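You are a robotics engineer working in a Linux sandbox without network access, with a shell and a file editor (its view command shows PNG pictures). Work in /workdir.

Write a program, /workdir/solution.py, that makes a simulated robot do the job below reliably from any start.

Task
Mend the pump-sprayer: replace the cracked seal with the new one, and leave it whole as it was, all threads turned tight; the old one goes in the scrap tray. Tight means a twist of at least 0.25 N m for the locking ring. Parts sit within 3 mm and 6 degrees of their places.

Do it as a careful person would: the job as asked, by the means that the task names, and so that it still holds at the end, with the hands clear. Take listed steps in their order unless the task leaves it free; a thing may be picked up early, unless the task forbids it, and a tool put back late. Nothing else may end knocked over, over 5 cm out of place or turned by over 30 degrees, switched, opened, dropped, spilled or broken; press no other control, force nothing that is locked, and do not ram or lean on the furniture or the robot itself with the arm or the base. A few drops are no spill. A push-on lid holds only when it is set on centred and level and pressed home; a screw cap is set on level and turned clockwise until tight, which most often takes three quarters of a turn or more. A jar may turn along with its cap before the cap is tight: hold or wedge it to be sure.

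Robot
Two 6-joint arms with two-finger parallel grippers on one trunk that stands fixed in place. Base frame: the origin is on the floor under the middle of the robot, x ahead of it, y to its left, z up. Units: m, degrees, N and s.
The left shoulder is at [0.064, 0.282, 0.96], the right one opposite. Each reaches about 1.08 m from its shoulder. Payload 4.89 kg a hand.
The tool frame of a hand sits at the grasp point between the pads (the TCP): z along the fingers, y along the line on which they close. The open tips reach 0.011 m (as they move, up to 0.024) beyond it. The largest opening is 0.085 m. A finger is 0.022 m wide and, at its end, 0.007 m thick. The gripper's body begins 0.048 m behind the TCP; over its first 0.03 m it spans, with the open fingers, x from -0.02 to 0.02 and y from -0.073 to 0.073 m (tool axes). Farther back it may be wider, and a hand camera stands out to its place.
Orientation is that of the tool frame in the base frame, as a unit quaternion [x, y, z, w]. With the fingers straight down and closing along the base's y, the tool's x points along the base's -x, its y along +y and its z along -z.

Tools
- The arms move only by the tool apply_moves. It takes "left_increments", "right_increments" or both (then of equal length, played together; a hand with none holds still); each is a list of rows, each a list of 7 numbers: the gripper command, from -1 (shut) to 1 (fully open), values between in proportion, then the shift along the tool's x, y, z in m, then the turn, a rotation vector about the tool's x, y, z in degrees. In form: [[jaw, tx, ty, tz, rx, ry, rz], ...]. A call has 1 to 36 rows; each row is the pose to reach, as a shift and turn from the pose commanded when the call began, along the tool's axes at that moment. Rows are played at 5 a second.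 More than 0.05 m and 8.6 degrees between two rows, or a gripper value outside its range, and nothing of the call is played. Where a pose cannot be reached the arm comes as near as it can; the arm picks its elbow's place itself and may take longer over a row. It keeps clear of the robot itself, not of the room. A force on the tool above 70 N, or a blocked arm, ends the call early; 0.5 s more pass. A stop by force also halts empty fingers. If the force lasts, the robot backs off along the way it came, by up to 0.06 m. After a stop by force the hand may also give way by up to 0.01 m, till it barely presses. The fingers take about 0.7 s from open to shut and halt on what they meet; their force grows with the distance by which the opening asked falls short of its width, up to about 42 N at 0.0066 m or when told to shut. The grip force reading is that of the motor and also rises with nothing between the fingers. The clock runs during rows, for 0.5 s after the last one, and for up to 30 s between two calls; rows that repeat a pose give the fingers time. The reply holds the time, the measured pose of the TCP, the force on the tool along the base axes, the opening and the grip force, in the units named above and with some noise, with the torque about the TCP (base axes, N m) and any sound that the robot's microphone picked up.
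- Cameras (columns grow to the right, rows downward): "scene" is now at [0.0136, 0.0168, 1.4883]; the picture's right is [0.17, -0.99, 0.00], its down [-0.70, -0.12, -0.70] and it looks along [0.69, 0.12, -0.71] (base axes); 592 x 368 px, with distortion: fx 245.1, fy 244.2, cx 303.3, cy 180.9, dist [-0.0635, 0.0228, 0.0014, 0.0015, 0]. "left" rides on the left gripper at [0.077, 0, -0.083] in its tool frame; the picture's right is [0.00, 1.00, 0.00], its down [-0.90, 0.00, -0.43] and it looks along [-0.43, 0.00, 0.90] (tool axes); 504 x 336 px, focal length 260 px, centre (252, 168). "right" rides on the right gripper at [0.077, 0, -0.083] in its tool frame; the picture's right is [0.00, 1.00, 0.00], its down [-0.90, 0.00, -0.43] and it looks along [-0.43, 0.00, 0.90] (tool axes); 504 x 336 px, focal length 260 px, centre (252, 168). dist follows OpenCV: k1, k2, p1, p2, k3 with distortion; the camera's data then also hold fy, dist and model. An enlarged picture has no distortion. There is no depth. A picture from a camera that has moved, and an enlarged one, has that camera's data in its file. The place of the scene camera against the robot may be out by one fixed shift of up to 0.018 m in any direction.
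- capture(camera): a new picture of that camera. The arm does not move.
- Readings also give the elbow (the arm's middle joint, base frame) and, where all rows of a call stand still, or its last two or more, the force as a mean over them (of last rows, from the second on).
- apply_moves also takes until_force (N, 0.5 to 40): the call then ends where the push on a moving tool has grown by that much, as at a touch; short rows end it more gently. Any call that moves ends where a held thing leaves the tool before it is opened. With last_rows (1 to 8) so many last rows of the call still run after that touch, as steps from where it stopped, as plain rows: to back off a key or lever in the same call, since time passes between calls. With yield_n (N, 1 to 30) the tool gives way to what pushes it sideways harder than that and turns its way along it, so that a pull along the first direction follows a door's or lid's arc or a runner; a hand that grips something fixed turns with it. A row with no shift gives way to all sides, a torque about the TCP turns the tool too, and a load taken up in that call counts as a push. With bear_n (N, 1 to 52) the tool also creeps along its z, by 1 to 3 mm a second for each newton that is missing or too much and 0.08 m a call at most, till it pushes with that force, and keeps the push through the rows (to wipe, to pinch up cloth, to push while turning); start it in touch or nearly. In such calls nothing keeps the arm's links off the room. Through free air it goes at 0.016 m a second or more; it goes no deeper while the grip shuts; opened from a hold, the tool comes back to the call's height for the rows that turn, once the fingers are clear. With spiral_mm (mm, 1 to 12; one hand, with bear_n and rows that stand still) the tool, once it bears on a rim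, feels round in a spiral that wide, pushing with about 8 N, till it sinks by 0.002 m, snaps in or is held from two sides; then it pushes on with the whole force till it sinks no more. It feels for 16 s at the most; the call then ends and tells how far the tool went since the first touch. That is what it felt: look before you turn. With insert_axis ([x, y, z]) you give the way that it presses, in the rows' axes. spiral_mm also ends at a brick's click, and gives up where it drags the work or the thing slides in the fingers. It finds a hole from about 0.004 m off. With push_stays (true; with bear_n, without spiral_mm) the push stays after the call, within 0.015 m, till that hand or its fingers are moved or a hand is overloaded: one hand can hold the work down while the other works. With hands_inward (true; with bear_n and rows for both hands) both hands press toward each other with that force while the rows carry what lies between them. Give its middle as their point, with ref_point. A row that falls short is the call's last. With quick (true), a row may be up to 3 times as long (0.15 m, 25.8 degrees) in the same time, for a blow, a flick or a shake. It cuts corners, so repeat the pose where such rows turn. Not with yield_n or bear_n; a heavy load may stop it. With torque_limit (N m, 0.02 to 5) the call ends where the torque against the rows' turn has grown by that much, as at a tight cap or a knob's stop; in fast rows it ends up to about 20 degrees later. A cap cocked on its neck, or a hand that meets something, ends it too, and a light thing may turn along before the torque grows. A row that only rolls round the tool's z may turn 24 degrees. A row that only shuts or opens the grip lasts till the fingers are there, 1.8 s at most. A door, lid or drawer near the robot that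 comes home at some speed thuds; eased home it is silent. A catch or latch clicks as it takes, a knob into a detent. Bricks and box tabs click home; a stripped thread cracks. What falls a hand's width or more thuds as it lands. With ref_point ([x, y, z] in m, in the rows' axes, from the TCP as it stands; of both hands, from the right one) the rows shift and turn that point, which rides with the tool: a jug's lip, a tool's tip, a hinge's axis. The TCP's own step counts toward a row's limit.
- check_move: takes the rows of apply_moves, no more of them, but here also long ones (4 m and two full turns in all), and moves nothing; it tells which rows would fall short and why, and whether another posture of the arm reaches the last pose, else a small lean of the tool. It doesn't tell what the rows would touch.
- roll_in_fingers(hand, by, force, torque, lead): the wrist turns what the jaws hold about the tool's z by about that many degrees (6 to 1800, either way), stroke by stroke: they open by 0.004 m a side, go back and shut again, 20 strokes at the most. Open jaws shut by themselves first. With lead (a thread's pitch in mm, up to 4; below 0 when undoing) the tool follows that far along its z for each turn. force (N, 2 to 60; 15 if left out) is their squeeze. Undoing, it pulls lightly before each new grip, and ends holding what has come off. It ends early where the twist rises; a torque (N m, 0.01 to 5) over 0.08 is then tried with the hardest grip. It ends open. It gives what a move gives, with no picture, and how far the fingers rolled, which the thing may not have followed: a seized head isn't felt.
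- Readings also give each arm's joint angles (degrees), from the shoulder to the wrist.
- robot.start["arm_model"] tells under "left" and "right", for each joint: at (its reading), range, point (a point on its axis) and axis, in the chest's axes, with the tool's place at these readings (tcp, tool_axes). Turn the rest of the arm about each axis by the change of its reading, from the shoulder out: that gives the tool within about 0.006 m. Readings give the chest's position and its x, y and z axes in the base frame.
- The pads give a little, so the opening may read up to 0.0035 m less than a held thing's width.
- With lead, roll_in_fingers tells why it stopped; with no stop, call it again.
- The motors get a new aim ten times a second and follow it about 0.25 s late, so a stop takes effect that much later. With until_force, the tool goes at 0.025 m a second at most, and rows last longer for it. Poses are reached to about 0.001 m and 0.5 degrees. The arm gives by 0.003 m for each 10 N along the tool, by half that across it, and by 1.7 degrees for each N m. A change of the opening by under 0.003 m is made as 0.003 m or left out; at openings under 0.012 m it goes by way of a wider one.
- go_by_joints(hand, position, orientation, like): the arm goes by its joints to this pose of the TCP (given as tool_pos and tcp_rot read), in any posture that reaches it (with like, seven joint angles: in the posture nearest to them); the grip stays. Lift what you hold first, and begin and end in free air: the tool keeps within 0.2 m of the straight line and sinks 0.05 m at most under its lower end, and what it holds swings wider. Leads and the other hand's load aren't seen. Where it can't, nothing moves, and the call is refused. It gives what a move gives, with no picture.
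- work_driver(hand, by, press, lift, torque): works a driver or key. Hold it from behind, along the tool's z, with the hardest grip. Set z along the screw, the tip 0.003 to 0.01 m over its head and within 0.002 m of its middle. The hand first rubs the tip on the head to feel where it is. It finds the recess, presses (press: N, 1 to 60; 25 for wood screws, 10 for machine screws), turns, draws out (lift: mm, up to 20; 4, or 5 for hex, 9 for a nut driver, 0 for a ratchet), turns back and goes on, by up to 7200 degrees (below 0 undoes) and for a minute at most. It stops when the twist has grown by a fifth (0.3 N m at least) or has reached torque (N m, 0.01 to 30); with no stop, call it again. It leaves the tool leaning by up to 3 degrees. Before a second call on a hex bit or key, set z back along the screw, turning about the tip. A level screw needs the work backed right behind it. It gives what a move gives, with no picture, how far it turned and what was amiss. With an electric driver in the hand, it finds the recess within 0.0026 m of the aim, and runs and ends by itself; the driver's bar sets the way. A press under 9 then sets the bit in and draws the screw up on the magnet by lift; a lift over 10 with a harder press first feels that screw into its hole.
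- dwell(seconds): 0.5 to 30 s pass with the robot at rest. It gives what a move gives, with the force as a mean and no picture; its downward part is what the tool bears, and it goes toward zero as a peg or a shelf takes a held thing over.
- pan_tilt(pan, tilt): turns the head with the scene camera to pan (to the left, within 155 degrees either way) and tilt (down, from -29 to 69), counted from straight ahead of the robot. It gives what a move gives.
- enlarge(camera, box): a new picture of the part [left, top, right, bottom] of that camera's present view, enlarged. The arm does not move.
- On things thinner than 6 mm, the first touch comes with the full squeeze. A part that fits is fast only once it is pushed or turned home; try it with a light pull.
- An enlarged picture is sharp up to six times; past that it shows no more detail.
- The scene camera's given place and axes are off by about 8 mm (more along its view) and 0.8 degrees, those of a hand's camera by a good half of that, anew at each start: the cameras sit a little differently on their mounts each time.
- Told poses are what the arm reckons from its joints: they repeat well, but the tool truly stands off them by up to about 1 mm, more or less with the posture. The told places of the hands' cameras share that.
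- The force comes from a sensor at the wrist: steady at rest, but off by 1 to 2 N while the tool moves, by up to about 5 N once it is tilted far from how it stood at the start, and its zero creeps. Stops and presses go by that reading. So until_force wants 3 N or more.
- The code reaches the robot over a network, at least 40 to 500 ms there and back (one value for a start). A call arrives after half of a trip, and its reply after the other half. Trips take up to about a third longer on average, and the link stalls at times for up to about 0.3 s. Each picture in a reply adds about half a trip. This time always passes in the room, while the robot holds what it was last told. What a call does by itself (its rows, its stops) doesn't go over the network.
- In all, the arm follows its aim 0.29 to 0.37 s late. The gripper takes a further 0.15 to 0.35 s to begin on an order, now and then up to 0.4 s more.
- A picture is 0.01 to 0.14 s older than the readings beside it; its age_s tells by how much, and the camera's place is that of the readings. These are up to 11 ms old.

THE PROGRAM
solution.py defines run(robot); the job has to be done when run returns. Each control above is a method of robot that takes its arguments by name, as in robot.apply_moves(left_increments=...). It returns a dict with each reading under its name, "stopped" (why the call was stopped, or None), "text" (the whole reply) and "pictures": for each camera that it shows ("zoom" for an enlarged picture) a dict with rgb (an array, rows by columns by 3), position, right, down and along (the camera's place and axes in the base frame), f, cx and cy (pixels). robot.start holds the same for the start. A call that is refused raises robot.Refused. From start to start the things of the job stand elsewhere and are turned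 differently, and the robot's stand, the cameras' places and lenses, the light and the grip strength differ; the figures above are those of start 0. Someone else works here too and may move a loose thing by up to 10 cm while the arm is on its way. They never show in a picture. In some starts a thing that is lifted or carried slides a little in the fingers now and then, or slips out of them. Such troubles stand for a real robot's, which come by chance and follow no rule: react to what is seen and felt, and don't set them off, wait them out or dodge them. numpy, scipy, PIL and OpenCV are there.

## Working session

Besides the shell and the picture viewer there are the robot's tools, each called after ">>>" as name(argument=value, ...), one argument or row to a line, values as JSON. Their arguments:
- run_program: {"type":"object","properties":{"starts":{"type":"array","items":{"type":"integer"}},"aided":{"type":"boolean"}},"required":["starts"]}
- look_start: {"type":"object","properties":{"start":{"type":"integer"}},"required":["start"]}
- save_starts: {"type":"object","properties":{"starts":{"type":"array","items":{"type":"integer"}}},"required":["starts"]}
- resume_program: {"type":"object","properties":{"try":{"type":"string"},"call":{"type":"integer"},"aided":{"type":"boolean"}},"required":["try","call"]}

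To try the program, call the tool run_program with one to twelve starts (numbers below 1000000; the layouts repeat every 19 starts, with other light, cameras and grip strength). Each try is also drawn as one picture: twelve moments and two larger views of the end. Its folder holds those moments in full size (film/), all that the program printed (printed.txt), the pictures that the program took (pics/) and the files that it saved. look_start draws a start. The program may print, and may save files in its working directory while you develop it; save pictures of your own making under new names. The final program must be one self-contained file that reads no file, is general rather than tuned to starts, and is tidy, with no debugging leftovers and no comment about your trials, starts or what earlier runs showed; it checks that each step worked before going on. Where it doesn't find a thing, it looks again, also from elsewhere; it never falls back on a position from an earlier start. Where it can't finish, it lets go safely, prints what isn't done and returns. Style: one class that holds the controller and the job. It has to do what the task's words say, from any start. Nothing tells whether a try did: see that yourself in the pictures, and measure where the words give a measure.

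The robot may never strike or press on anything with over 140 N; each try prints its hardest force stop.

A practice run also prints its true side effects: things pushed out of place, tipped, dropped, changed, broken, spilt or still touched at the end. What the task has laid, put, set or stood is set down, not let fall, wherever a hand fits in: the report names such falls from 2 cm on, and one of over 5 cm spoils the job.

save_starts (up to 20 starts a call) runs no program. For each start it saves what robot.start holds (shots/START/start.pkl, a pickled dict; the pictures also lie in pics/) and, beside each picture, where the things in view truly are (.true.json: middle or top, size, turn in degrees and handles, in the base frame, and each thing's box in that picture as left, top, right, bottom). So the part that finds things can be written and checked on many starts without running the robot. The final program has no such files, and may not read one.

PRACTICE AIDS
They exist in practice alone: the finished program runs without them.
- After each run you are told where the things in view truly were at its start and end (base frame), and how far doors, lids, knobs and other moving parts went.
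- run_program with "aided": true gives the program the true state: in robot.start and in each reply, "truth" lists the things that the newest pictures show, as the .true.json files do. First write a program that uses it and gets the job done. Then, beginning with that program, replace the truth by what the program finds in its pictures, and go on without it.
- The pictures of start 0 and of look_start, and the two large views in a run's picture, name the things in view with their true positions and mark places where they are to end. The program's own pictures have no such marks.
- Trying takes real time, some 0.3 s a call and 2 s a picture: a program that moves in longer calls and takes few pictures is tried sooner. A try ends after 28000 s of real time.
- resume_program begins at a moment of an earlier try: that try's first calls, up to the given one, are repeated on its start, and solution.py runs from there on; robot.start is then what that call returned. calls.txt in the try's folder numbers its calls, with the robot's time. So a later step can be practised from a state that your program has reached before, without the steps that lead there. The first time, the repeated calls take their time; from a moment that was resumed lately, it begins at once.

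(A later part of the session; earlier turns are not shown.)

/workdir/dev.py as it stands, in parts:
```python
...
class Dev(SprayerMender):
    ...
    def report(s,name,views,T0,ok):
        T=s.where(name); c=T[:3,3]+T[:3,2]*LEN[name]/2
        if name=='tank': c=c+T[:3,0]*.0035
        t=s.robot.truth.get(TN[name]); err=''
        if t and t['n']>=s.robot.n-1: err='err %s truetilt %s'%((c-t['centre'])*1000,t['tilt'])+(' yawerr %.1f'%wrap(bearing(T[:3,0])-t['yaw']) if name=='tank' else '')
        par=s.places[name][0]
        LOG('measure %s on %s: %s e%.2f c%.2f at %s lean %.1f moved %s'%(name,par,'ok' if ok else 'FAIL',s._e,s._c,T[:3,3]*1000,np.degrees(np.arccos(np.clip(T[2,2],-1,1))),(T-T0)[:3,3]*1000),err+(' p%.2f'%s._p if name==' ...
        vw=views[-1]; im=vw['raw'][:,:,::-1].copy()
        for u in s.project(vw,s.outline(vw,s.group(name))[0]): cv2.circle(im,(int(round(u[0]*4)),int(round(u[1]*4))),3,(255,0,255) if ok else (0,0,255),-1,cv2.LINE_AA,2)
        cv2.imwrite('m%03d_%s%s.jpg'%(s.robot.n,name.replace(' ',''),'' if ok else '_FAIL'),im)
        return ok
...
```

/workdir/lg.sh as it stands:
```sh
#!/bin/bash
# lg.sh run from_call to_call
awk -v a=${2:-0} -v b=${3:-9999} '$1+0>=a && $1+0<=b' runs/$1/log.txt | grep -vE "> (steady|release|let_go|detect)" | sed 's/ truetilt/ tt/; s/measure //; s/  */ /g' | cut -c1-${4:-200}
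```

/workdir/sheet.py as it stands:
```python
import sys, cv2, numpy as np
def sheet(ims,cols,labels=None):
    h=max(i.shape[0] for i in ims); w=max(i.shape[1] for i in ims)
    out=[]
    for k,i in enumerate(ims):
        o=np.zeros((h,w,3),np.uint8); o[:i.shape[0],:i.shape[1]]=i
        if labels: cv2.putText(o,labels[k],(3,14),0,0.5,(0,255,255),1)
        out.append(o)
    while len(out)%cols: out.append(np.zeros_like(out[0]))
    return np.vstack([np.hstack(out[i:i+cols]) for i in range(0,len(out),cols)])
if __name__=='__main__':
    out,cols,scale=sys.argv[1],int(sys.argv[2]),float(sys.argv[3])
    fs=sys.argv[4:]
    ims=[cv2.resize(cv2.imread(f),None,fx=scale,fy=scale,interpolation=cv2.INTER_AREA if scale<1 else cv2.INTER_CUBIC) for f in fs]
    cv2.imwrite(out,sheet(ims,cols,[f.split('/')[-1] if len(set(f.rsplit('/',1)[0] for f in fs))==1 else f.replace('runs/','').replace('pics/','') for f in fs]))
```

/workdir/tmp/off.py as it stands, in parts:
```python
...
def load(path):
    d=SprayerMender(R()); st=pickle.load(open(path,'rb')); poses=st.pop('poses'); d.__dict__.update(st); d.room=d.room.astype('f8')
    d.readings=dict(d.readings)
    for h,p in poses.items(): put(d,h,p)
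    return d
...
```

```bash
cd /workdir && python3 - <<'E'
import json,glob,numpy as np
for s in range(19):
    T={}
    for f in glob.glob(f'shots/{s}/pics/*.true.json'):
        d=json.load(open(f))
        for t in (d if isinstance(d,list) else d.get('things',d.get('truth'))): T[t['name']]=t
    try:
        a=np.array(T['pump barrel']['centre']); b=np.array(T['new seal']['centre'])
        print(s,'dist %.1f'%(np.linalg.norm((b-a)[:2])*1000),'z',b[2],'tilt',T['new seal'].get('tilt'),'tank z',T['pump sprayer tank']['centre'][2],T['pump sprayer tank'].get('tilt'), 'size',T['new seal'].get('size'))
    except KeyError as e: print(s,'no',e)
E
for r in runs/*; do s=${r##*start}; m=$((s%19)); case $m in 3|5|6|7|17) echo -n "$(basename $r) ";; esac; done
```

```text
0 dist 92.2 z 0.917 tilt 0 tank z 0.985 0 size [0.045, 0.045, 0.014]
1 dist 134.6 z 0.917 tilt 0 tank z 0.985 0 size [0.045, 0.045, 0.014]
2 dist 97.9 z 0.917 tilt 0 tank z 0.985 0 size [0.045, 0.045, 0.014]
3 dist 57.3 z 0.92 tilt 6 tank z 0.985 0 size [0.045, 0.045, 0.014]
4 dist 77.2 z 0.917 tilt 0 tank z 0.985 0 size [0.045, 0.045, 0.014]
5 dist 57.7 z 0.92 tilt 5 tank z 0.985 0 size [0.045, 0.045, 0.014]
6 dist 62.2 z 0.919 tilt 5 tank z 0.985 0 size [0.045, 0.045, 0.014]
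7 dist 69.8 z 0.917 tilt 1 tank z 0.986 2 size [0.045, 0.045, 0.014]
8 dist 87.5 z 0.917 tilt 0 tank z 0.985 0 size [0.045, 0.045, 0.014]
9 dist 83.2 z 0.917 tilt 0 tank z 0.985 0 size [0.045, 0.045, 0.014]
10 dist 191.3 z 0.917 tilt 0 tank z 0.985 0 size [0.045, 0.045, 0.014]
11 dist 90.7 z 0.917 tilt 0 tank z 0.985 0 size [0.045, 0.045, 0.014]
12 dist 130.1 z 0.917 tilt 0 tank z 0.985 0 size [0.045, 0.045, 0.014]
13 dist 76.4 z 0.917 tilt 0 tank z 0.985 0 size [0.045, 0.045, 0.014]
14 dist 205.9 z 0.917 tilt 0 tank z 0.985 0 size [0.045, 0.045, 0.014]
15 dist 101.3 z 0.917 tilt 0 tank z 0.985 0 size [0.045, 0.045, 0.014]
16 dist 126.4 z 0.917 tilt 0 tank z 0.985 0 size [0.045, 0.045, 0.014]
17 dist 52.3 z 0.92 tilt 10 tank z 0.985 0 size [0.045, 0.045, 0.014]
18 dist 188.9 z 0.917 tilt 0 tank z 0.985 0 size [0.045, 0.045, 0.014]
014_start17 014_start3 014_start7 021_start3 021_start5 021_start6 023_start3 024_start3 025_start3 026_start17 026_start3 027_start7 029_start7 030_start7 031_start193 034_start193 056_start3 
```

```bash
cd /workdir && for r in 014_start7 027_start7 029_start7 030_start7 056_start3; do echo "=== $r"; ls runs/$r | tr '\n' ' ' | cut -c1-300; echo; head -c 2600 runs/$r/printed.txt | cut -c1-200; done
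```

```text
=== 014_start7
calls.txt film film.png pics printed.txt solution.py survey.pkl 

=== 027_start7
calls.txt film film.png log.txt m029_block.jpg m029_newseal.jpg m029_tank.jpg m029_tray.jpg m033_block.jpg m033_newseal.jpg m033_tank.jpg m033_tray.jpg m036_tank.jpg m039_tank.jpg m046_tank.jpg m049_tank.jpg m054_plunger.jpg m054_tank.jpg m057_plunger.jpg m057_tank.jpg m060_plunger.jpg m063_block.jp

Trying again: the left hand cannot get at the old seal.
Trying again: the right hand cannot get at the old seal.
Trying again: the right hand cannot get at the old seal.
Trying again: the right hand cannot get at the old seal.
Trying again: the right hand cannot get at the old seal.
Trying again: the right hand cannot get at the old seal.
Stopped: the right hand cannot get at the old seal. Not done: old seal to the tray, new seal to the tank, barrel to the tank, ring to the tank, plunger to the tank.
=== 029_start7
calls.txt film film.png log.txt m050_tank.jpg pics printed.txt solution.py x058_open.jpg x060_g.jpg x062_pull1.jpg x064_pull2.jpg x066_pull3.jpg x068_pull4.jpg x070_pull5.jpg x072_pull6.jpg 

open r 67.0 z 917.0 tilt 1 yaw 140.0 | tank tilt 2 yaw -66.0 F [0.4 0.2 2. ] w 58.1 0.1 tcp [588.5 134.3 933.1]
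g r 66.9 z 917.0 tilt 0 yaw 139.0 | tank tilt 2 yaw -65.0 F [0.9 0.1 4.6] w 43.6 32.6 tcp [588.5 134.9 934.2]
pull1 r 67.8 z 917.0 tilt 1 yaw 139.0 | tank tilt 2 yaw -65.0 F [11.2 -4.5  4.9] w 43.6 32.5 tcp [585.6 136.3 934.4]
pull2 r 68.6 z 918.0 tilt 0 yaw 140.0 | tank tilt 2 yaw -65.0 F [ 21.2 -12.4   5.9] w 43.6 32.6 tcp [580.9 138.7 935.3]
pull3 r 68.9 z 919.0 tilt 1 yaw 139.0 | tank tilt 3 yaw -64.0 F [ 27.7 -20.8  11.2] w 43.6 33.2 tcp [575.2 141.9 936.2]
pull4 r 69.8 z 920.0 tilt 2 yaw 140.0 | tank tilt 4 yaw -63.0 F [ 29.5 -27.9  13.3] w 44.0 32.5 tcp [568.1 144.9 935.9]
pull5 r 69.8 z 921.0 tilt 2 yaw 140.0 | tank tilt 4 yaw -63.0 F [ 27.5 -29.   15. ] w 44.0 32.5 tcp [562.1 149.2 934.1]
the left hand was stopped: stopped in row 6 (left hand): the held thing left the tool; the commanded
pull6 r 68.0 z 918.0 tilt 2 yaw 139.0 | tank tilt 3 yaw -63.0 F [-1.   0.5  4.9] w 0.0 23.8 tcp [552.5 158.2 935.7]
=== 030_start7
calls.txt film film.png log.txt pics printed.txt solution.py x053_open.jpg x055_press.jpg x057_g.jpg x059_vertical15.jpg x061_vertical-15.jpg x063_vertical0.jpg x065_tangential-12.jpg x067_tangential-24.jpg x069_tangential0.jpg x071_radial15.jpg x073_radial-15.jpg x075_radial0.jpg 

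open r 67.5 z 917.0 tilt 1 yaw 138.0 | tank tilt 2 yaw -65.0 F [ 0.5 -0.2  2.1] T [0.11, 0.2, -0.08] w 58.3 R [ 0.5 -0.8  0.2]
press r 67.5 z 917.0 tilt 1 yaw 138.0 | tank tilt 2 yaw -65.0 F [ 0.4 -0.1  2.3] T [0.12, 0.21, -0.07] w 58.3 R [ 0.3 -0.9 45.9]
g r 67.5 z 917.0 tilt 1 yaw 138.0 | tank tilt 2 yaw -65.0 F [3.6 4.2 4. ] T [-0.02, -0.05, 0.35] w 43.6 R [ 1.  -2.5 46.5]
vertical15 r 67.4 z 917.0 tilt 0 yaw 139.0 | tank tilt 2 yaw -61.0 F [10.4  3.6  3.4] T [0.07, 0.05, -0.85] w 44.9 R [-0.2 -3.5 46.7]
the left hand fell short of its aim
vertical-15 r 68.1 z 917.0 tilt 0 yaw 139.0 | tank tilt 2 yaw -64.0 F [-4.2 -7.9  7.6] T [0.21, 0.05, 0.75] w 44.9 R [ 0.8 -1.5 45.6]
vertical0 r 68.1 z 917.0 tilt 0 yaw 139.0 | tank tilt 2 yaw -64.0 F [-7.8 -4.3 10.7] T [0.04, 0.27, -0.61] w 44.0 R [ 0.9 -1.4 45.3]
tangential-12 r 68.1 z 917.0 tilt 0 yaw 139.0 | tank tilt 2 yaw -64.0 F [-12.4  -2.5   5.4] T [0.11, -0.05, -0.49] w 43.6 R [ 1.7 -0.6 45.1]
tangential-24 r 69.1 z 919.0 tilt 1 yaw 139.0 | tank tilt 3 yaw -65.0 F [-20.6   6.6  -7.4] T [-0.89, -2.14, -0.55] w 43.6 R [ 9.2 -5.  46.8]
tangential0 r 67.8 z 917.0 tilt 0 yaw 139.0 | tank tilt 2 yaw -65.0 F [-7.1  7.2  0. ] T [0.47, 0.47, -0.1] w 43.6 R [ 2.7 -0.9 45.7]
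the left hand fell short of its aim
radial15 r 68.3 z 917.0 tilt 1 yaw 140.0 | tank tilt 2 yaw -66.0 F [-3.7 18.  15. ] T [0.79, 0.14, 0.13] w 42.0 R [ 1.2 -3.1 45.4]
the left hand was stopped: stopped in row 9 (left hand): the held thing left the tool; the commanded
radial-15 r 67.5 z 917.0 tilt 0 yaw 140.0 | tank tilt 2 yaw -66.0 F [-8.   7.2 13.6] T [0.17, 0.29, -0.64] w 16.5 R [ 2.7 -3.2 45.6]
the left hand was stopped: stopped in row 14 (left hand): the force on the tool passed its limit at 
radial0 r 68.3 z 917.0 tilt 0 yaw 139.0 | tank tilt 1 yaw -66.0 F [-1.8  1.5  6.6] T [0.2, 0.27, -0.07] w 0.0 R [-0.7 -0.6  3.1]
=== 056_start3
calls.txt film film.png log.txt m029_block.jpg m029_newseal.jpg m029_tank.jpg m029_tray.jpg m033_block.jpg m033_newseal.jpg m033_tank.jpg m033_tray.jpg pics printed.txt solution.py state_033_x.pkl x041_before.jpg x044_p0.jpg x046_p1.jpg x048_p2.jpg x050_p3.jpg x052_p4.jpg x054_p5.jpg x056_p6.jpg x05

[621.4 -54.3 910.2] [ 650.3 -105.9  911.7]
before r 57.6 z 920.0 tilt 6 yaw 136.0 | tank tilt 0 yaw 14.0 True R [-1.1  0.1  1.3] L [-1.9 -0.8  1.1]
p0 r 57.6 z 920.0 tilt 5 yaw 135.0 | tank tilt 0 yaw 15.0 True R [ 0.  -3.2  2.2] L [-2.2 -0.4  1.3]
p1 r 58.0 z 920.0 tilt 5 yaw 135.0 | tank tilt 0 yaw 14.0 True R [ 0.6 -4.1  2.1] L [-2.2 -0.5  1. ]
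p2 r 58.5 z 920.0 tilt 5 yaw 135.0 | tank tilt 0 yaw 14.0 True R [ 2.5 -7.7  2.5] L [-4.4  3.6  1.1]
p3 r 58.0 z 920.0 tilt 5 yaw 135.0 | tank tilt 0 yaw 14.0 True R [  5.2 -12.2   1.6] L [-7.1  8.3  1.4]
p4 r 58.0 z 920.0 tilt 5 yaw 135.0 | tank tilt 0 yaw 14.0 True R [  8.7 -16.5   0.8] L [-10.2  13.4   1.3]
p5 r 58.0 z 920.0 tilt 5 yaw 135.0 | tank tilt 0 yaw 14.0 True R [ 11.6 -22.1  -0.1] L [-13.7  19.2   1.5]
p6 r 58.1 z 920.0 tilt 5 yaw 136.0 | tank tilt 0 yaw 13.0 True R [ 14.2 -26.9  -1. ] L [-16.7  24.4   1.5]
p7 r 58.1 z 921.0 tilt 5 yaw 136.0 | tank tilt 0 yaw 13.0 True R [ 17.  -31.6  -1.7] L [-19.4  29.2   1.3]
p8 r 58.1 z 921.0 tilt 5 yaw 136.0 | tank tilt 0 yaw 13.0 True R [ 19.7 -36.2  -2.6] L [-22.4  34.    0.9]
p9 r 58.6 z 921.0 tilt 5 yaw 136.0 | tank tilt 0 yaw 13.0 True R [ 22.5 -39.9  -3.2] L [-25.4  38.8   1.3]
p10 r 58.1 z 921.0 tilt 4 yaw 135.0 | tank tilt 0 yaw 13.0 True R [ 25.7 -45.6  -3.1] L [-27.9  43.7   2. ]
p11 r 58.1 z 921.0 tilt 5 yaw 135.0 | tank tilt 0 yaw 13.0 True R [ 27.3 -49.5  -3.1] L [-30.4  47.6   2.8]
Traceback (most recent call last):
  File "solution.py", line 1630, in run
    try: MAIN(d)
         ~~~~^^^
  File "solution.py", line 1659, in MAIN
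    d.move('right',R-back); rec(d,'after')
    ~~~~~~^^^^^^^^^^^^^^^^
  File "solution.py", line 1593, in move
    r=super().move(hand,*c,**k)
  File "solution.py", line 784, in move
    raise RuntimeError(f'the {hand} hand fell short of its aim')
RuntimeError: the right hand fell short of its aim
```

```bash
cd /workdir && ls *.png tmp/*.png tmp/*.jpg 2>/dev/null | head -40; ls runs/002*/pics | head -30; ls runs/004*/pics | head -30
```

```text
tmp/a.png
tmp/b.png
tmp/o.jpg
tmp/o.png
tmp/s.png
tmp/sceneA.png
tmp/sceneB.png
000_left.json
000_left.png
000_right.json
000_right.png
000_scene.json
000_scene.png
002_zoom.json
002_zoom.png
003_zoom.json
003_zoom.png
004_zoom.json
004_zoom.png
005_zoom.json
005_zoom.png
006_zoom.json
006_zoom.png
007_zoom.json
007_zoom.png
008_zoom.json
008_zoom.png
009_zoom.json
009_zoom.png
010_zoom.json
010_zoom.png
011_zoom.json
011_zoom.png
000_left.json
000_left.png
000_right.json
000_right.png
000_scene.json
000_scene.png
003_right.json
003_right.png
004_zoom.json
004_zoom.png
005_zoom.json
005_zoom.png
007_zoom.json
007_zoom.png
009_left.json
009_left.png
013_left.json
013_left.png
014_zoom.json
014_zoom.png
027_zoom.json
027_zoom.png
```

```bash
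cd /workdir && ls -d runs/002*; python3 sheet.py tmp/a.png 3 0.7 $(ls runs/002*/pics/*zoom.png | head -9) && python3 -c "
from PIL import Image; print(Image.open('tmp/a.png').size)"
```

```text
runs/002_start16
(1242, 783)
```

View /workdir/tmp/a.png

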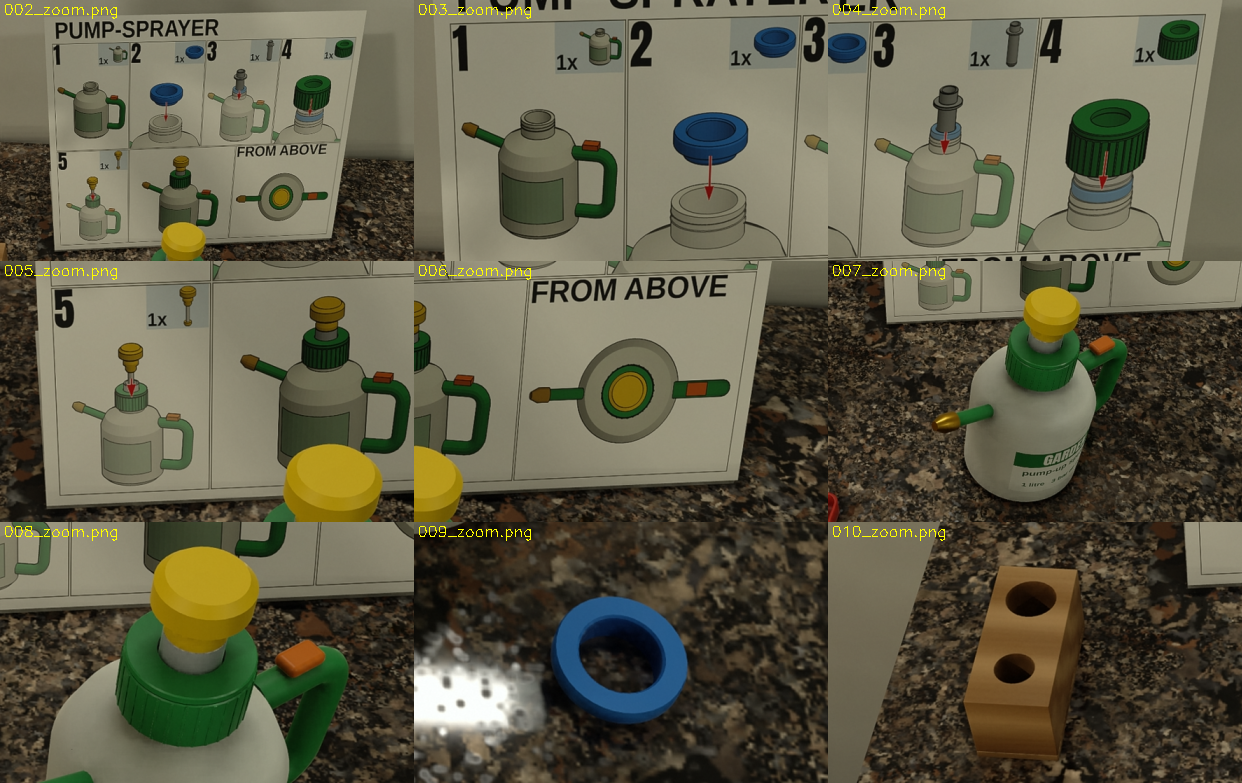

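>>> run_program(
  starts=[447,448,449,450,451,452,453,455,456,457,458,460],
)

```text
start 447: the program ran to its end; ended at 851 s after 312 calls; force stops 0; side effects: none; picture: runs/082_start447/film.png
truly, at the start (base frame, m): pump sprayer tank middle [0.689, 0.033, 0.985], turned -41.0 degrees; new seal middle [0.624, -0.146, 0.917], turned 137.0 degrees; pump barrel middle [0.686, 0.035, 1.036], turned -41.0 degrees; pump plunger middle [0.686, 0.035, 1.069], turned -41.0 degrees; locking ring middle [0.686, 0.035, 1.061], turned -41.0 degrees; scrap top [0.466, -0.027, 0.914], turned -65.0 degrees; parts block middle [0.497, 0.186, 0.935], turned -45.0 degrees; scrap tray middle [0.466, -0.027, 0.922], turned -65.0 degrees
truly, at the end (base frame, m): pump sprayer tank middle [0.689, 0.031, 0.985], turned -43.0 degrees; pump barrel middle [0.687, 0.034, 1.036], turned -75.0 degrees; pump plunger middle [0.687, 0.033, 1.069], turned -41.0 degrees; locking ring middle [0.686, 0.033, 1.061], turned 37.0 degrees; cracked seal middle [0.461, -0.026, 0.921], turned -81.0 degrees; scrap top [0.467, -0.028, 0.914], turned -65.0 degrees
truly, parts that move: sink unit cupboard door turns from 0 (shut) to 94 (open) degrees: 0 at the start, 0 to 0 on the way, 0 at the end
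The sprayer has its new seal and is whole again; the old seal is in the tray.

start 448: the program ran to its end; ended at 1074 s after 414 calls; force stops 0; side effects: none; picture: runs/082_start448/film.png
truly, at the start (base frame, m): pump sprayer tank middle [0.514, 0.126, 0.985], turned -48.0 degrees; new seal middle [0.501, 0.038, 0.917], turned 121.0 degrees; pump barrel middle [0.512, 0.128, 1.036], turned -48.0 degrees; pump plunger middle [0.512, 0.128, 1.069], turned -48.0 degrees; locking ring middle [0.512, 0.128, 1.061], turned -48.0 degrees; scrap top [0.332, 0.101, 0.914], turned -26.0 degrees; scrap tray middle [0.332, 0.101, 0.922], turned -26.0 degrees; parts block middle [0.426, 0.257, 0.935], turned -45.0 degrees
truly, at the end (base frame, m): pump sprayer tank middle [0.514, 0.127, 0.985], turned -48.0 degrees; pump barrel middle [0.512, 0.13, 1.036], turned -5.0 degrees; pump plunger middle [0.512, 0.13, 1.069], turned -47.0 degrees; locking ring middle [0.511, 0.13, 1.061], turned -123.0 degrees; cracked seal middle [0.328, 0.105, 0.921], turned -74.0 degrees; scrap top [0.333, 0.1, 0.914], turned -27.0 degrees; parts block middle [0.426, 0.257, 0.935], turned -45.0 degrees
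truly, parts that move: sink unit cupboard door turns from 0 (shut) to 94 (open) degrees: 0 at the start, 0 to 0 on the way, 0 at the end
Trying again: the ring does not go into its place.
Trying again: the barrel does not sit right.
The sprayer has its new seal and is whole again; the old seal is in the tray.

start 449: the program ran to its end; ended at 1480 s after 438 calls; force stops 0; side effects: none; picture: runs/082_start449/film.png
truly, at the start (base frame, m): pump sprayer tank middle [0.776, -0.062, 0.985], turned -97.0 degrees; new seal middle [0.648, -0.076, 0.917], turned 110.0 degrees; pump barrel middle [0.777, -0.059, 1.036], turned -96.0 degrees; pump plunger middle [0.777, -0.059, 1.069], turned -97.0 degrees; locking ring middle [0.777, -0.059, 1.061], turned -97.0 degrees; scrap top [0.524, 0.033, 0.914], turned -48.0 degrees; scrap tray middle [0.524, 0.033, 0.922], turned -48.0 degrees; parts block middle [0.568, 0.257, 0.935], turned -45.0 degrees
truly, at the end (base frame, m): pump sprayer tank middle [0.769, 0.054, 0.985], turned -77.0 degrees; new seal middle [0.671, -0.011, 0.917], turned 94.0 degrees; pump barrel middle [0.589, 0.277, 0.967], turned -43.0 degrees; pump plunger middle [0.548, 0.237, 0.964], turned -75.0 degrees; locking ring middle [0.58, 0.14, 0.925], turned -102.0 degrees; cracked seal middle [0.522, 0.038, 0.921], turned -92.0 degrees; scrap top [0.524, 0.032, 0.914], turned -48.0 degrees
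truly, parts that move: sink unit cupboard door turns from 0 (shut) to 94 (open) degrees: 0 at the start, 0 to 0 on the way, 0 at the end
Trying again: the tank is nowhere to be seen.
Trying again: the tank is nowhere to be seen.
Trying again: the tank is nowhere to be seen.
Trying again: the tank is nowhere to be seen.
Trying again: the tank is nowhere to be seen.
Trying again: the tank is nowhere to be seen.
Stopped: the tank is nowhere to be seen. Not done: new seal to the tank, barrel to the tank, ring to the tank, plunger to the tank.

start 450: the program ran to its end; ended at 883 s after 350 calls; force stops 0; side effects: none; picture: runs/082_start450/film.png
truly, at the start (base frame, m): pump sprayer tank middle [0.82, -0.142, 0.985], turned -29.0 degrees; new seal middle [0.74, -0.132, 0.917], turned 127.0 degrees; pump barrel middle [0.816, -0.14, 1.036], turned -29.0 degrees; pump plunger middle [0.816, -0.14, 1.069], turned -29.0 degrees; locking ring middle [0.816, -0.14, 1.061], turned -29.0 degrees; scrap top [0.652, 0.066, 0.914], turned -44.0 degrees; parts block middle [0.603, 0.151, 0.935], turned -45.0 degrees
truly, at the end (base frame, m): pump sprayer tank middle [0.821, -0.144, 0.985], turned -31.0 degrees; pump barrel middle [0.817, -0.142, 1.036], turned -30.0 degrees; pump plunger middle [0.817, -0.143, 1.069], turned -27.0 degrees; locking ring middle [0.818, -0.142, 1.061], turned 171.0 degrees; cracked seal middle [0.654, 0.066, 0.921], turned -73.0 degrees; scrap top [0.652, 0.066, 0.914], turned -44.0 degrees
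truly, parts that move: sink unit cupboard door turns from 0 (shut) to 94 (open) degrees: 0 at the start, 0 to 0 on the way, 0 at the end
The sprayer has its new seal and is whole again; the old seal is in the tray.

start 451: the program ran to its end; ended at 756 s after 292 calls; force stops 0; side effects: none; picture: runs/082_start451/film.png
truly, at the start (base frame, m): pump sprayer tank middle [0.575, -0.014, 0.985], turned -99.0 degrees; new seal middle [0.444, -0.168, 0.917], turned 112.0 degrees; pump barrel middle [0.576, -0.01, 1.036], turned -98.0 degrees; pump plunger middle [0.576, -0.01, 1.069], turned -99.0 degrees; locking ring middle [0.576, -0.01, 1.061], turned -99.0 degrees; scrap top [0.454, 0.216, 0.914], turned -106.0 degrees; scrap tray middle [0.454, 0.216, 0.922], turned -106.0 degrees; parts block middle [0.633, 0.23, 0.935], turned -90.0 degrees
truly, at the end (base frame, m): pump sprayer tank middle [0.574, -0.015, 0.985], turned -100.0 degrees; pump barrel middle [0.574, -0.011, 1.036], turned -71.0 degrees; pump plunger middle [0.574, -0.011, 1.069], turned -99.0 degrees; locking ring middle [0.575, -0.011, 1.061], turned -33.0 degrees; cracked seal middle [0.451, 0.211, 0.921], turned -90.0 degrees; scrap top [0.455, 0.216, 0.914], turned -106.0 degrees; scrap tray middle [0.455, 0.216, 0.922], turned -106.0 degrees
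truly, parts that move: sink unit cupboard door turns from 0 (shut) to 94 (open) degrees: 0 at the start, 0 to 0 on the way, 0 at the end
The sprayer has its new seal and is whole again; the old seal is in the tray.

start 452: the program ran to its end; ended at 815 s after 311 calls; force stops 0; side effects: none; picture: runs/082_start452/film.png
truly, at the start (base frame, m): pump sprayer tank middle [0.691, 0.024, 0.985], turned 10.0 degrees; new seal middle [0.703, -0.077, 0.917], turned 143.0 degrees; pump barrel middle [0.687, 0.023, 1.036], turned 10.0 degrees; pump plunger middle [0.687, 0.023, 1.069], turned 10.0 degrees; locking ring middle [0.687, 0.023, 1.061], turned 10.0 degrees; scrap top [0.448, 0.046, 0.914], turned -44.0 degrees; scrap tray middle [0.448, 0.046, 0.922], turned -44.0 degrees; parts block middle [0.568, 0.186, 0.935], turned -45.0 degrees
truly, at the end (base frame, m): pump sprayer tank middle [0.69, 0.024, 0.985], turned 11.0 degrees; pump barrel middle [0.686, 0.025, 1.036], turned -65.0 degrees; pump plunger middle [0.686, 0.024, 1.069], turned 11.0 degrees; locking ring middle [0.686, 0.024, 1.061], turned 122.0 degrees; cracked seal middle [0.454, 0.043, 0.921], turned -88.0 degrees; scrap top [0.448, 0.046, 0.914], turned -44.0 degrees
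truly, parts that move: sink unit cupboard door turns from 0 (shut) to 94 (open) degrees: 0 at the start, 0 to 0 on the way, 0 at the end
The sprayer has its new seal and is whole again; the old seal is in the tray.

start 453: the program ran to its end; ended at 754 s after 293 calls; force stops 0; side effects: none; picture: runs/082_start453/film.png
truly, at the start (base frame, m): pump sprayer tank middle [0.401, -0.058, 0.985], turned -53.0 degrees; new seal middle [0.298, -0.131, 0.917], turned 95.0 degrees; pump barrel middle [0.399, -0.055, 1.036], turned -53.0 degrees; pump plunger middle [0.399, -0.055, 1.069], turned -53.0 degrees; locking ring middle [0.399, -0.055, 1.061], turned -53.0 degrees; scrap top [0.296, 0.169, 0.914], turned -100.0 degrees; parts block middle [0.483, 0.18, 0.935], turned -90.0 degrees; scrap tray middle [0.296, 0.169, 0.922], turned -100.0 degrees; leaflet middle [0.699, -0.102, 1.043], turned -82.0 degrees
truly, at the end (base frame, m): pump sprayer tank middle [0.4, -0.057, 0.985], turned -50.0 degrees; pump barrel middle [0.397, -0.054, 1.036], turned -8.0 degrees; pump plunger middle [0.397, -0.054, 1.069], turned -52.0 degrees; locking ring middle [0.398, -0.054, 1.061], turned 47.0 degrees; cracked seal middle [0.296, 0.171, 0.921], turned -117.0 degrees; scrap top [0.294, 0.177, 0.914], turned -100.0 degrees
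truly, parts that move: sink unit cupboard door turns from 0 (shut) to 94 (open) degrees: 0 at the start, 0 to 0 on the way, 0 at the end
The sprayer has its new seal and is whole again; the old seal is in the tray.

start 455: the program ran to its end; ended at 793 s after 312 calls; force stops 0; side effects: none; picture: runs/082_start455/film.png
truly, at the start (base frame, m): pump sprayer tank middle [0.669, -0.018, 0.985], turned -79.0 degrees; new seal middle [0.53, -0.143, 0.917], turned 132.0 degrees; pump barrel middle [0.668, -0.014, 1.036], turned -79.0 degrees; pump plunger middle [0.668, -0.014, 1.069], turned -79.0 degrees; locking ring middle [0.668, -0.014, 1.061], turned -79.0 degrees; scrap top [0.358, 0.098, 0.914], turned -20.0 degrees; parts block middle [0.462, 0.221, 0.935], turned -45.0 degrees; scrap tray middle [0.358, 0.098, 0.922], turned -20.0 degrees
truly, at the end (base frame, m): pump sprayer tank middle [0.671, -0.017, 0.985], turned -79.0 degrees; pump barrel middle [0.669, -0.014, 1.036], turned -92.0 degrees; pump plunger middle [0.67, -0.014, 1.069], turned -78.0 degrees; locking ring middle [0.67, -0.014, 1.061], turned 4.0 degrees; cracked seal middle [0.36, 0.092, 0.921], turned -95.0 degrees; scrap top [0.358, 0.097, 0.914], turned -20.0 degrees; parts block middle [0.462, 0.221, 0.935], turned -45.0 degrees
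truly, parts that move: sink unit cupboard door turns from 0 (shut) to 94 (open) degrees: 0 at the start, 0 to 0 on the way, 0 at the end
The sprayer has its new seal and is whole again; the old seal is in the tray.

start 456: the program ran to its end; ended at 871 s after 353 calls; force stops 0; side effects: none; picture: runs/082_start456/film.png
truly, at the start (base frame, m): pump sprayer tank middle [0.627, 0.055, 0.985], turned -60.0 degrees; new seal middle [0.535, 0.038, 0.917], turned 116.0 degrees; pump barrel middle [0.625, 0.058, 1.036], turned -60.0 degrees; pump plunger middle [0.625, 0.058, 1.069], turned -60.0 degrees; locking ring middle [0.625, 0.058, 1.061], turned -60.0 degrees; scrap top [0.411, 0.131, 0.914], turned -67.0 degrees; scrap tray middle [0.411, 0.131, 0.922], turned -67.0 degrees; parts block middle [0.497, 0.257, 0.935], turned -45.0 degrees
truly, at the end (base frame, m): pump sprayer tank middle [0.627, 0.055, 0.985], turned -60.0 degrees; pump barrel middle [0.626, 0.06, 1.036], turned -31.0 degrees; pump plunger middle [0.626, 0.06, 1.069], turned -60.0 degrees; locking ring middle [0.626, 0.059, 1.061], turned -143.0 degrees; cracked seal middle [0.406, 0.133, 0.921], turned -51.0 degrees; scrap top [0.411, 0.13, 0.914], turned -67.0 degrees; parts block middle [0.497, 0.257, 0.935], turned -45.0 degrees
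truly, parts that move: sink unit cupboard door turns from 0 (shut) to 94 (open) degrees: 0 at the start, 0 to 0 on the way, 0 at the end
Trying again: the tank's handle could not be gripped.
The sprayer has its new seal and is whole again; the old seal is in the tray.

start 457: the program ran to its end; ended at 790 s after 332 calls; force stops 0; side effects: none; picture: runs/082_start457/film.png
truly, at the start (base frame, m): pump sprayer tank middle [0.679, -0.061, 0.985], turned -70.0 degrees; new seal middle [0.557, -0.116, 0.917], turned 121.0 degrees; pump barrel middle [0.678, -0.057, 1.036], turned -70.0 degrees; pump plunger middle [0.678, -0.057, 1.069], turned -70.0 degrees; locking ring middle [0.678, -0.057, 1.061], turned -70.0 degrees; scrap top [0.434, 0.041, 0.914], turned -69.0 degrees; parts block middle [0.532, 0.151, 0.935], turned -45.0 degrees; scrap tray middle [0.434, 0.041, 0.922], turned -69.0 degrees
truly, at the end (base frame, m): pump sprayer tank middle [0.681, -0.059, 0.985], turned -70.0 degrees; pump barrel middle [0.68, -0.056, 1.036], turned -43.0 degrees; pump plunger middle [0.68, -0.056, 1.069], turned -70.0 degrees; locking ring middle [0.68, -0.055, 1.061], turned -63.0 degrees; cracked seal middle [0.433, 0.039, 0.921], turned -42.0 degrees; scrap top [0.434, 0.041, 0.914], turned -69.0 degrees
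truly, parts that move: sink unit cupboard door turns from 0 (shut) to 94 (open) degrees: 0 at the start, 0 to 0 on the way, 0 at the end
The sprayer has its new seal and is whole again; the old seal is in the tray.

start 458: the program ran to its end; ended at 943 s after 365 calls; force stops 0; side effects: none; picture: runs/082_start458/film.png
truly, at the start (base frame, m): pump sprayer tank middle [0.659, 0.006, 0.985], turned 0.0 degrees; new seal middle [0.568, -0.039, 0.917], turned 171.0 degrees; pump barrel middle [0.655, 0.006, 1.036], turned 0.0 degrees; pump plunger middle [0.655, 0.006, 1.069], turned 0.0 degrees; locking ring middle [0.655, 0.006, 1.061], turned 0.0 degrees; scrap top [0.41, 0.115, 0.914], turned -56.0 degrees; parts block middle [0.497, 0.257, 0.935], turned -45.0 degrees; scrap tray middle [0.41, 0.115, 0.922], turned -56.0 degrees
truly, at the end (base frame, m): pump sprayer tank middle [0.656, 0.006, 0.985], turned -1.0 degrees; pump barrel middle [0.653, 0.006, 1.036], turned -17.0 degrees; pump plunger middle [0.653, 0.006, 1.069], turned 15.0 degrees; locking ring middle [0.653, 0.006, 1.061], turned 70.0 degrees; cracked seal middle [0.416, 0.112, 0.921], turned -71.0 degrees; scrap top [0.411, 0.114, 0.914], turned -57.0 degrees; parts block middle [0.497, 0.257, 0.935], turned -45.0 degrees
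truly, parts that move: sink unit cupboard door turns from 0 (shut) to 94 (open) degrees: 0 at the start, 0 to 0 on the way, 0 at the end
Trying again: the left hand was stopped: stopped in row 6 (left hand): the held thing left the tool; the commanded pose is now the measured one.
The sprayer has its new seal and is whole again; the old seal is in the tray.

start 460: the program ran to its end; ended at 921 s after 330 calls; force stops 0; side effects: none; picture: runs/082_start460/film.png
truly, at the start (base frame, m): pump sprayer tank middle [0.731, -0.029, 0.985], turned -24.0 degrees; new seal middle [0.703, -0.101, 0.917], turned 157.0 degrees; pump barrel middle [0.728, -0.028, 1.036], turned -24.0 degrees; pump plunger middle [0.728, -0.028, 1.069], turned -24.0 degrees; locking ring middle [0.728, -0.028, 1.061], turned -24.0 degrees; scrap top [0.506, -0.071, 0.914], turned -48.0 degrees; parts block middle [0.532, 0.151, 0.935], turned -45.0 degrees; scrap tray middle [0.506, -0.071, 0.922], turned -48.0 degrees; leaflet middle [0.813, 0.199, 1.043], turned -45.0 degrees
truly, at the end (base frame, m): pump sprayer tank middle [0.732, -0.029, 0.985], turned -26.0 degrees; pump barrel middle [0.729, -0.028, 1.036], turned -45.0 degrees; pump plunger middle [0.729, -0.027, 1.069], turned -27.0 degrees; locking ring middle [0.728, -0.027, 1.061], turned 55.0 degrees; cracked seal middle [0.501, -0.069, 0.921], turned -64.0 degrees; scrap top [0.507, -0.07, 0.914], turned -48.0 degrees
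truly, parts that move: sink unit cupboard door turns from 0 (shut) to 94 (open) degrees: 0 at the start, 0 to 0 on the way, 0 at the end
The sprayer has its new seal and is whole again; the old seal is in the tray.
```

```bash
cd /workdir && grep "measure tank" runs/082_start449/log.txt | sed 's/ truetilt/ tt/; s/measure //; s/  */ /g' | cut -c1-120 | awk '{k=$1; c[k]++; if (c[k]<=2) print}' | head -60
```

```text
 29 61.2 tank on None: ok e0.80 c0.91 at [777.1 -58.5 911.6] lean 0.0 moved [-0.8 -1.4 1.5] p0.71 
 33 106.3 tank on None: ok e0.80 c0.91 at [777.2 -58.6 911.1] lean 0.0 moved [ 0.1 -0. -0.6] p0.71 
 36 129.7 tank on None: ok e0.69 c0.95 at [777.8 -59.1 910.9] lean 0.0 moved [ 0.6 -0.5 -0.2] p0.86 
 39 136.3 tank on None: ok e0.74 c0.93 at [776.6 -58.8 911.8] lean 0.0 moved [-1.2 0.3 0.9] p0.88 
 47 153.9 tank on None: ok e0.87 c0.95 at [700.7 96. 911.4] lean 0.0 moved [ 0.2 -0.5 -0.5] p0.81 
 50 166.2 tank on None: ok e0.65 c0.78 at [700.3 95.3 910.3] lean 0.0 moved [-0.4 -0.7 -1.1] p0.66 
 55 179.7 tank on None: ok e0.62 c0.86 at [700.3 95.9 909.6] lean 0.0 moved [ 0. 0.6 -0.7] p0.78 
 58 185.4 tank on None: ok e0.73 c0.88 at [701. 95.9 909.6] lean 0.0 moved [0.7 0. 0.1] p0.81 
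 74 226.6 tank on None: ok e0.78 c0.90 at [699.8 96.5 910.5] lean 0.0 moved [-1.2 0.6 0.9] p0.81 
 77 232.1 tank on None: ok e0.79 c0.92 at [699.8 96.6 910.3] lean 0.0 moved [-0. 0.1 -0.2] p0.83 
 86 262.8 tank on None: ok e0.74 c0.91 at [699.1 96.9 910.8] lean 0.0 moved [-0.7 0.3 0.4] p0.84 
 89 268.3 tank on None: ok e0.83 c0.94 at [699. 96.7 910.7] lean 0.0 moved [-0.1 -0.2 -0.1] p0.89 
 98 299.3 tank on None: ok e0.77 c0.90 at [698.7 96.2 911.1] lean 0.0 moved [-0.3 -0.5 0.4] p0.82 
 101 304.9 tank on None: ok e0.77 c0.94 at [698.8 96.3 910.5] lean 0.0 moved [ 0.1 0.1 -0.6] p0.88 
 118 356.1 tank on None: ok e0.69 c0.91 at [697.9 95.9 910.6] lean 0.0 moved [-0.9 -0.5 0.1] p0.76 
 121 361.9 tank on None: ok e0.72 c0.91 at [697.8 95.9 909.9] lean 0.0 moved [-0.1 0.1 -0.7] p0.79 
 144 405.9 tank on None: ok e0.68 c0.89 at [697.5 95.7 909.8] lean 0.0 moved [-0.3 -0.3 -0.1] p0.72 
 147 411.5 tank on None: ok e0.66 c0.91 at [697.4 95.6 909.4] lean 0.0 moved [-0. -0. -0.4] p0.77 
 180 493.2 tank on None: FAIL e0.39 c-1.00 at [697.4 95.6 909.4] lean 0.0 moved [0. 0. 0.] p-1.00 
 184 501.2 tank on None: FAIL e0.60 c0.81 at [664.6 132.5 909.7] lean 0.0 moved [0. 0. 0.] p0.29 
 184 501.2 tank on None: FAIL e0.62 c0.75 at [665.7 160.5 909.7] lean 0.0 moved [0. 0. 0.] p0.26 
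 205 590.0 tank on None: ok e0.51 c0.87 at [660.2 130.6 909.5] lean 0.0 moved [ 1. 1.6 -0.2] p0.47 
 209 606.9 tank on None: FAIL e0.79 c0.92 at [660.2 130.6 909.5] lean 0.0 moved [0. 0. 0.] p0.28 
 213 614.8 tank on None: FAIL e0.61 c0.78 at [660.7 114.1 909.7] lean 0.0 moved [0. 0. 0.] p0.26 
 248 744.1 tank on None: FAIL e0.48 c0.67 at [660.2 130.6 909.5] lean 0.0 moved [0. 0. 0.] p0.23 
 252 760.5 tank on None: FAIL e0.67 c0.77 at [662.8 128.9 909.7] lean 0.0 moved [0. 0. 0.] p0.25 
 252 760.5 tank on None: FAIL e0.60 c0.80 at [665.5 173.2 909.7] lean 0.0 moved [0. 0. 0.] p0.30 
 287 889.1 tank on None: FAIL e0.45 c0.68 at [660.2 130.6 909.5] lean 0.0 moved [0. 0. 0.] p0.22 
 291 905.5 tank on None: FAIL e0.65 c0.76 at [664.6 128.1 909.7] lean 0.0 moved [0. 0. 0.] p0.26 
 291 905.5 tank on None: FAIL e0.60 c0.76 at [661.3 159.1 909.7] lean 0.0 moved [0. 0. 0.] p0.26 
 326 1034.3 tank on None: FAIL e0.45 c0.68 at [660.2 130.6 909.5] lean 0.0 moved [0. 0. 0.] p0.23 
 330 1050.5 tank on None: FAIL e0.66 c0.79 at [663.7 128.6 909.7] lean 0.0 moved [0. 0. 0.] p0.25 
 330 1050.5 tank on None: FAIL e0.60 c0.82 at [667.8 174.8 909.7] lean 0.0 moved [0. 0. 0.] p0.29 
 365 1182.9 tank on None: FAIL e0.47 c0.69 at [660.2 130.6 909.5] lean 0.0 moved [0. 0. 0.] p0.23 
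 369 1199.7 tank on None: FAIL e0.60 c0.78 at [661. 113.2 909.7] lean 0.0 moved [0. 0. 0.] p0.27 
 404 1332.0 tank on None: FAIL e0.49 c0.67 at [660.2 130.6 909.5] lean 0.0 moved [0. 0. 0.] p0.23 
 408 1348.1 tank on None: FAIL e0.65 c0.77 at [661.2 128.9 909.7] lean 0.0 moved [0. 0. 0.] p0.25 
 408 1348.1 tank on None: FAIL e0.56 c0.80 at [664.9 172.9 909.7] lean 0.0 moved [0. 0. 0.] p0.29 
```

```bash
cd /workdir && ./lg.sh 082_start449 148 212 150 | grep -v "!!" | head -60; python3 sheet.py tmp/a.png 3 0.8 runs/082_start449/m180_tank_FAIL.jpg runs/082_start449/m184_tank_FAIL.jpg runs/082_start449/m205_tank.jpg runs/082_start449/m209_tank_FAIL.jpg runs/082_start449/m213_tank_FAIL.jpg runs/082_start449/m248_tank_FAIL.jpg
```

```text
 149 415.9 grip left 0.0105 -> 0.0125 N 5.7 F [ 1.4 -0.3 1.8]
 149 415.9 lift [0.0, 0.0, 30.0]
 150 418.8 guarded left free short [-0.3 0.3 -1.3] z 1112.1 F [ 1.2 0.3 -1.2]
 151 418.8 old seal on left: ok e0.82 c0.91 at [ 697.9 96.4 1082.8] lean 0.6 moved [0.5 0. 0.3] rel [-0.5 15.9 29.3] w 12.5 N 5.4
 152 421.7 grip right 0.06 -> 0.0603 N 0.1 F [-0.7 2.7 1.8]
 153 423.8 travel right [ 360. -420. 1300. 180. 0. 0.]
 154 430.2 > set_down left old seal tray
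 154 430.2 travel left [551.1 23.3 973. 192.3 0.7 -0.1]
 156 442.2 guarded left free short [0.3 0.2 0.2] z 973.2 F [ 0.5 0.4 -0.6]
 157 442.2 tray on None: ok e0.84 c0.93 at [523.3 33.6 910.4] lean 0.0 moved [-0.7 -0.2 1.4] 
 158 442.2 old seal on left: ok e0.90 c0.91 at [548.5 39.4 944.1] lean 0.3 moved [-0.3 0.2 0.2] rel [-0.3 16.1 29.2] w 12.5 N 5.5
 160 447.7 guarded left stop short [ 0.3 -0.2 7. ] z 942.8 F [ 0.5 0.4 -0.2]
 161 450.0 grip left 0.026 -> 0.026 N 0.0 F [ 0.6 0.8 -0.2]
 161 450.0 > strip left old seal
 162 454.5 guarded left stop short [-0.7 -0.4 26.9] z 937.7 F [0.5 0.7 1.8]
 167 459.5 tray on None: ok e0.79 c0.90 at [521.8 39.1 908.9] lean 0.0 moved [-1.5 5.5 -1.5] 
 167 459.5 old seal on tray: ok e0.86 c0.91 at [523. 39.4 911.2] lean 0.3 moved [ 0.5 0.3 -1. ] rel [0.6 1. 2.4] 
 167 459.5 > transfer new seal tank
 167 459.5 > take_upright new seal
 167 459.5 > take new seal
 167 459.5 > grasp left new seal
 167 459.5 travel left [647.9 -75.7 981. 198. 0. -0. ]
 169 472.3 guarded left free short [-0.2 0. 0.3] z 981.3 F [ 1. 0.2 -0.3]
 170 472.3 new seal on None: ok e1.00 c1.00 at [647.4 -75.3 909. ] lean 0.7 moved [-0.5 0.5 -1. ] 
 172 477.9 guarded left free short [-0.2 0.2 -0.5] z 935.4 F [ 0.6 0.5 -0.5]
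 173 477.9 new seal on None: ok e0.94 c1.00 at [647.9 -75.1 909.1] lean 0.0 moved [ 0.4 -0. -0.8] 
 175 482.6 grip left 0.03 -> 0.0328 N 7.4 F [0.6 0.5 0.6]
 175 482.6 lift [0.0, 0.0, 30.0]
 176 485.5 guarded left free short [-0.2 0. -0.1] z 965.6 F [ 0.8 0.4 -1. ]
 177 485.5 new seal on left: ok e0.99 c1.00 at [647.1 -74.6 939.7] lean 0.6 moved [-0.5 0.6 0.1] rel [ 0.8 0.5 25.9] w 32.8 N 7.0
 177 485.5 > set_down left new seal tank
 177 485.5 travel left [ 721. 105.4 1109.6 203.8 0.7 -0.2]
 179 493.2 guarded left free short [-0.7 -0.3 0.7] z 1110.3 F [ 1.2 0.4 -0.4]
 180 493.2 tank on None: FAIL e0.39 c-1.00 at [697.4 95.6 909.4] lean 0.0 moved [0. 0. 0.] p-1.00 
 180 493.2 > find tank
 180 493.2 travel left [ 612.6 138.8 1269.7 153. 0. 0. ]
 182 497.3 travel left [ 612.6 138.8 1269.7 78. 0. 0. ]
 184 501.2 tank on None: FAIL e0.60 c0.81 at [664.6 132.5 909.7] lean 0.0 moved [0. 0. 0.] p0.29 
 184 501.2 tank on None: FAIL e0.62 c0.75 at [665.7 160.5 909.7] lean 0.0 moved [0. 0. 0.] p0.26 
 184 501.2 travel left [ 541.3 175.1 1269.7 123. -22. 0. ]
 186 508.4 travel left [ 434.3 229.5 1229.7 153. 20. 0. ]
 188 516.6 travel left [ 612.6 138.8 1269.7 228. 0. 0. ]
 190 527.3 travel left [ 541.3 175.1 1269.7 263. -15. 0. ]
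 192 536.7 travel left [ 360. 420. 1300. 180. 0. 0.]
 193 548.6 travel right [ 542. -30.1 1269.7 219. 0. 0. ]
 195 552.8 travel right [ 542. -30.1 1269.7 144. 0. 0. ]
 197 556.6 travel right [ 479.8 -80.4 1269.7 189. -22. 0. ]
 199 562.4 travel right [ 386.5 -155.9 1229.7 219. 20. 0. ]
 201 570.1 travel right [ 542. -30.1 1269.7 294. 0. 0. ]
 203 580.4 travel right [ 479.8 -80.4 1269.7 329. -15. 0. ]
 205 590.0 tank on None: ok e0.51 c0.87 at [660.2 130.6 909.5] lean 0.0 moved [ 1. 1.6 -0.2] p0.47 
 205 590.0 travel right [ 360. -420. 1300. 180. 0. 0.]
 206 599.7 travel left [ 685.6 128.9 1109.6 177.4 0.7 -0.2]
 208 606.9 guarded left free short [-0.7 0.6 0.2] z 1109.8 F [1.1 0.3 0.4]
 209 606.9 tank on None: FAIL e0.79 c0.92 at [660.2 130.6 909.5] lean 0.0 moved [0. 0. 0.] p0.28 
 209 606.9 > find tank
 209 606.9 travel left [ 618.5 150.7 1269.7 154.3 0. 0. ]
 211 610.8 travel left [ 618.5 150.7 1269.7 79.3 0. 0. ]
```

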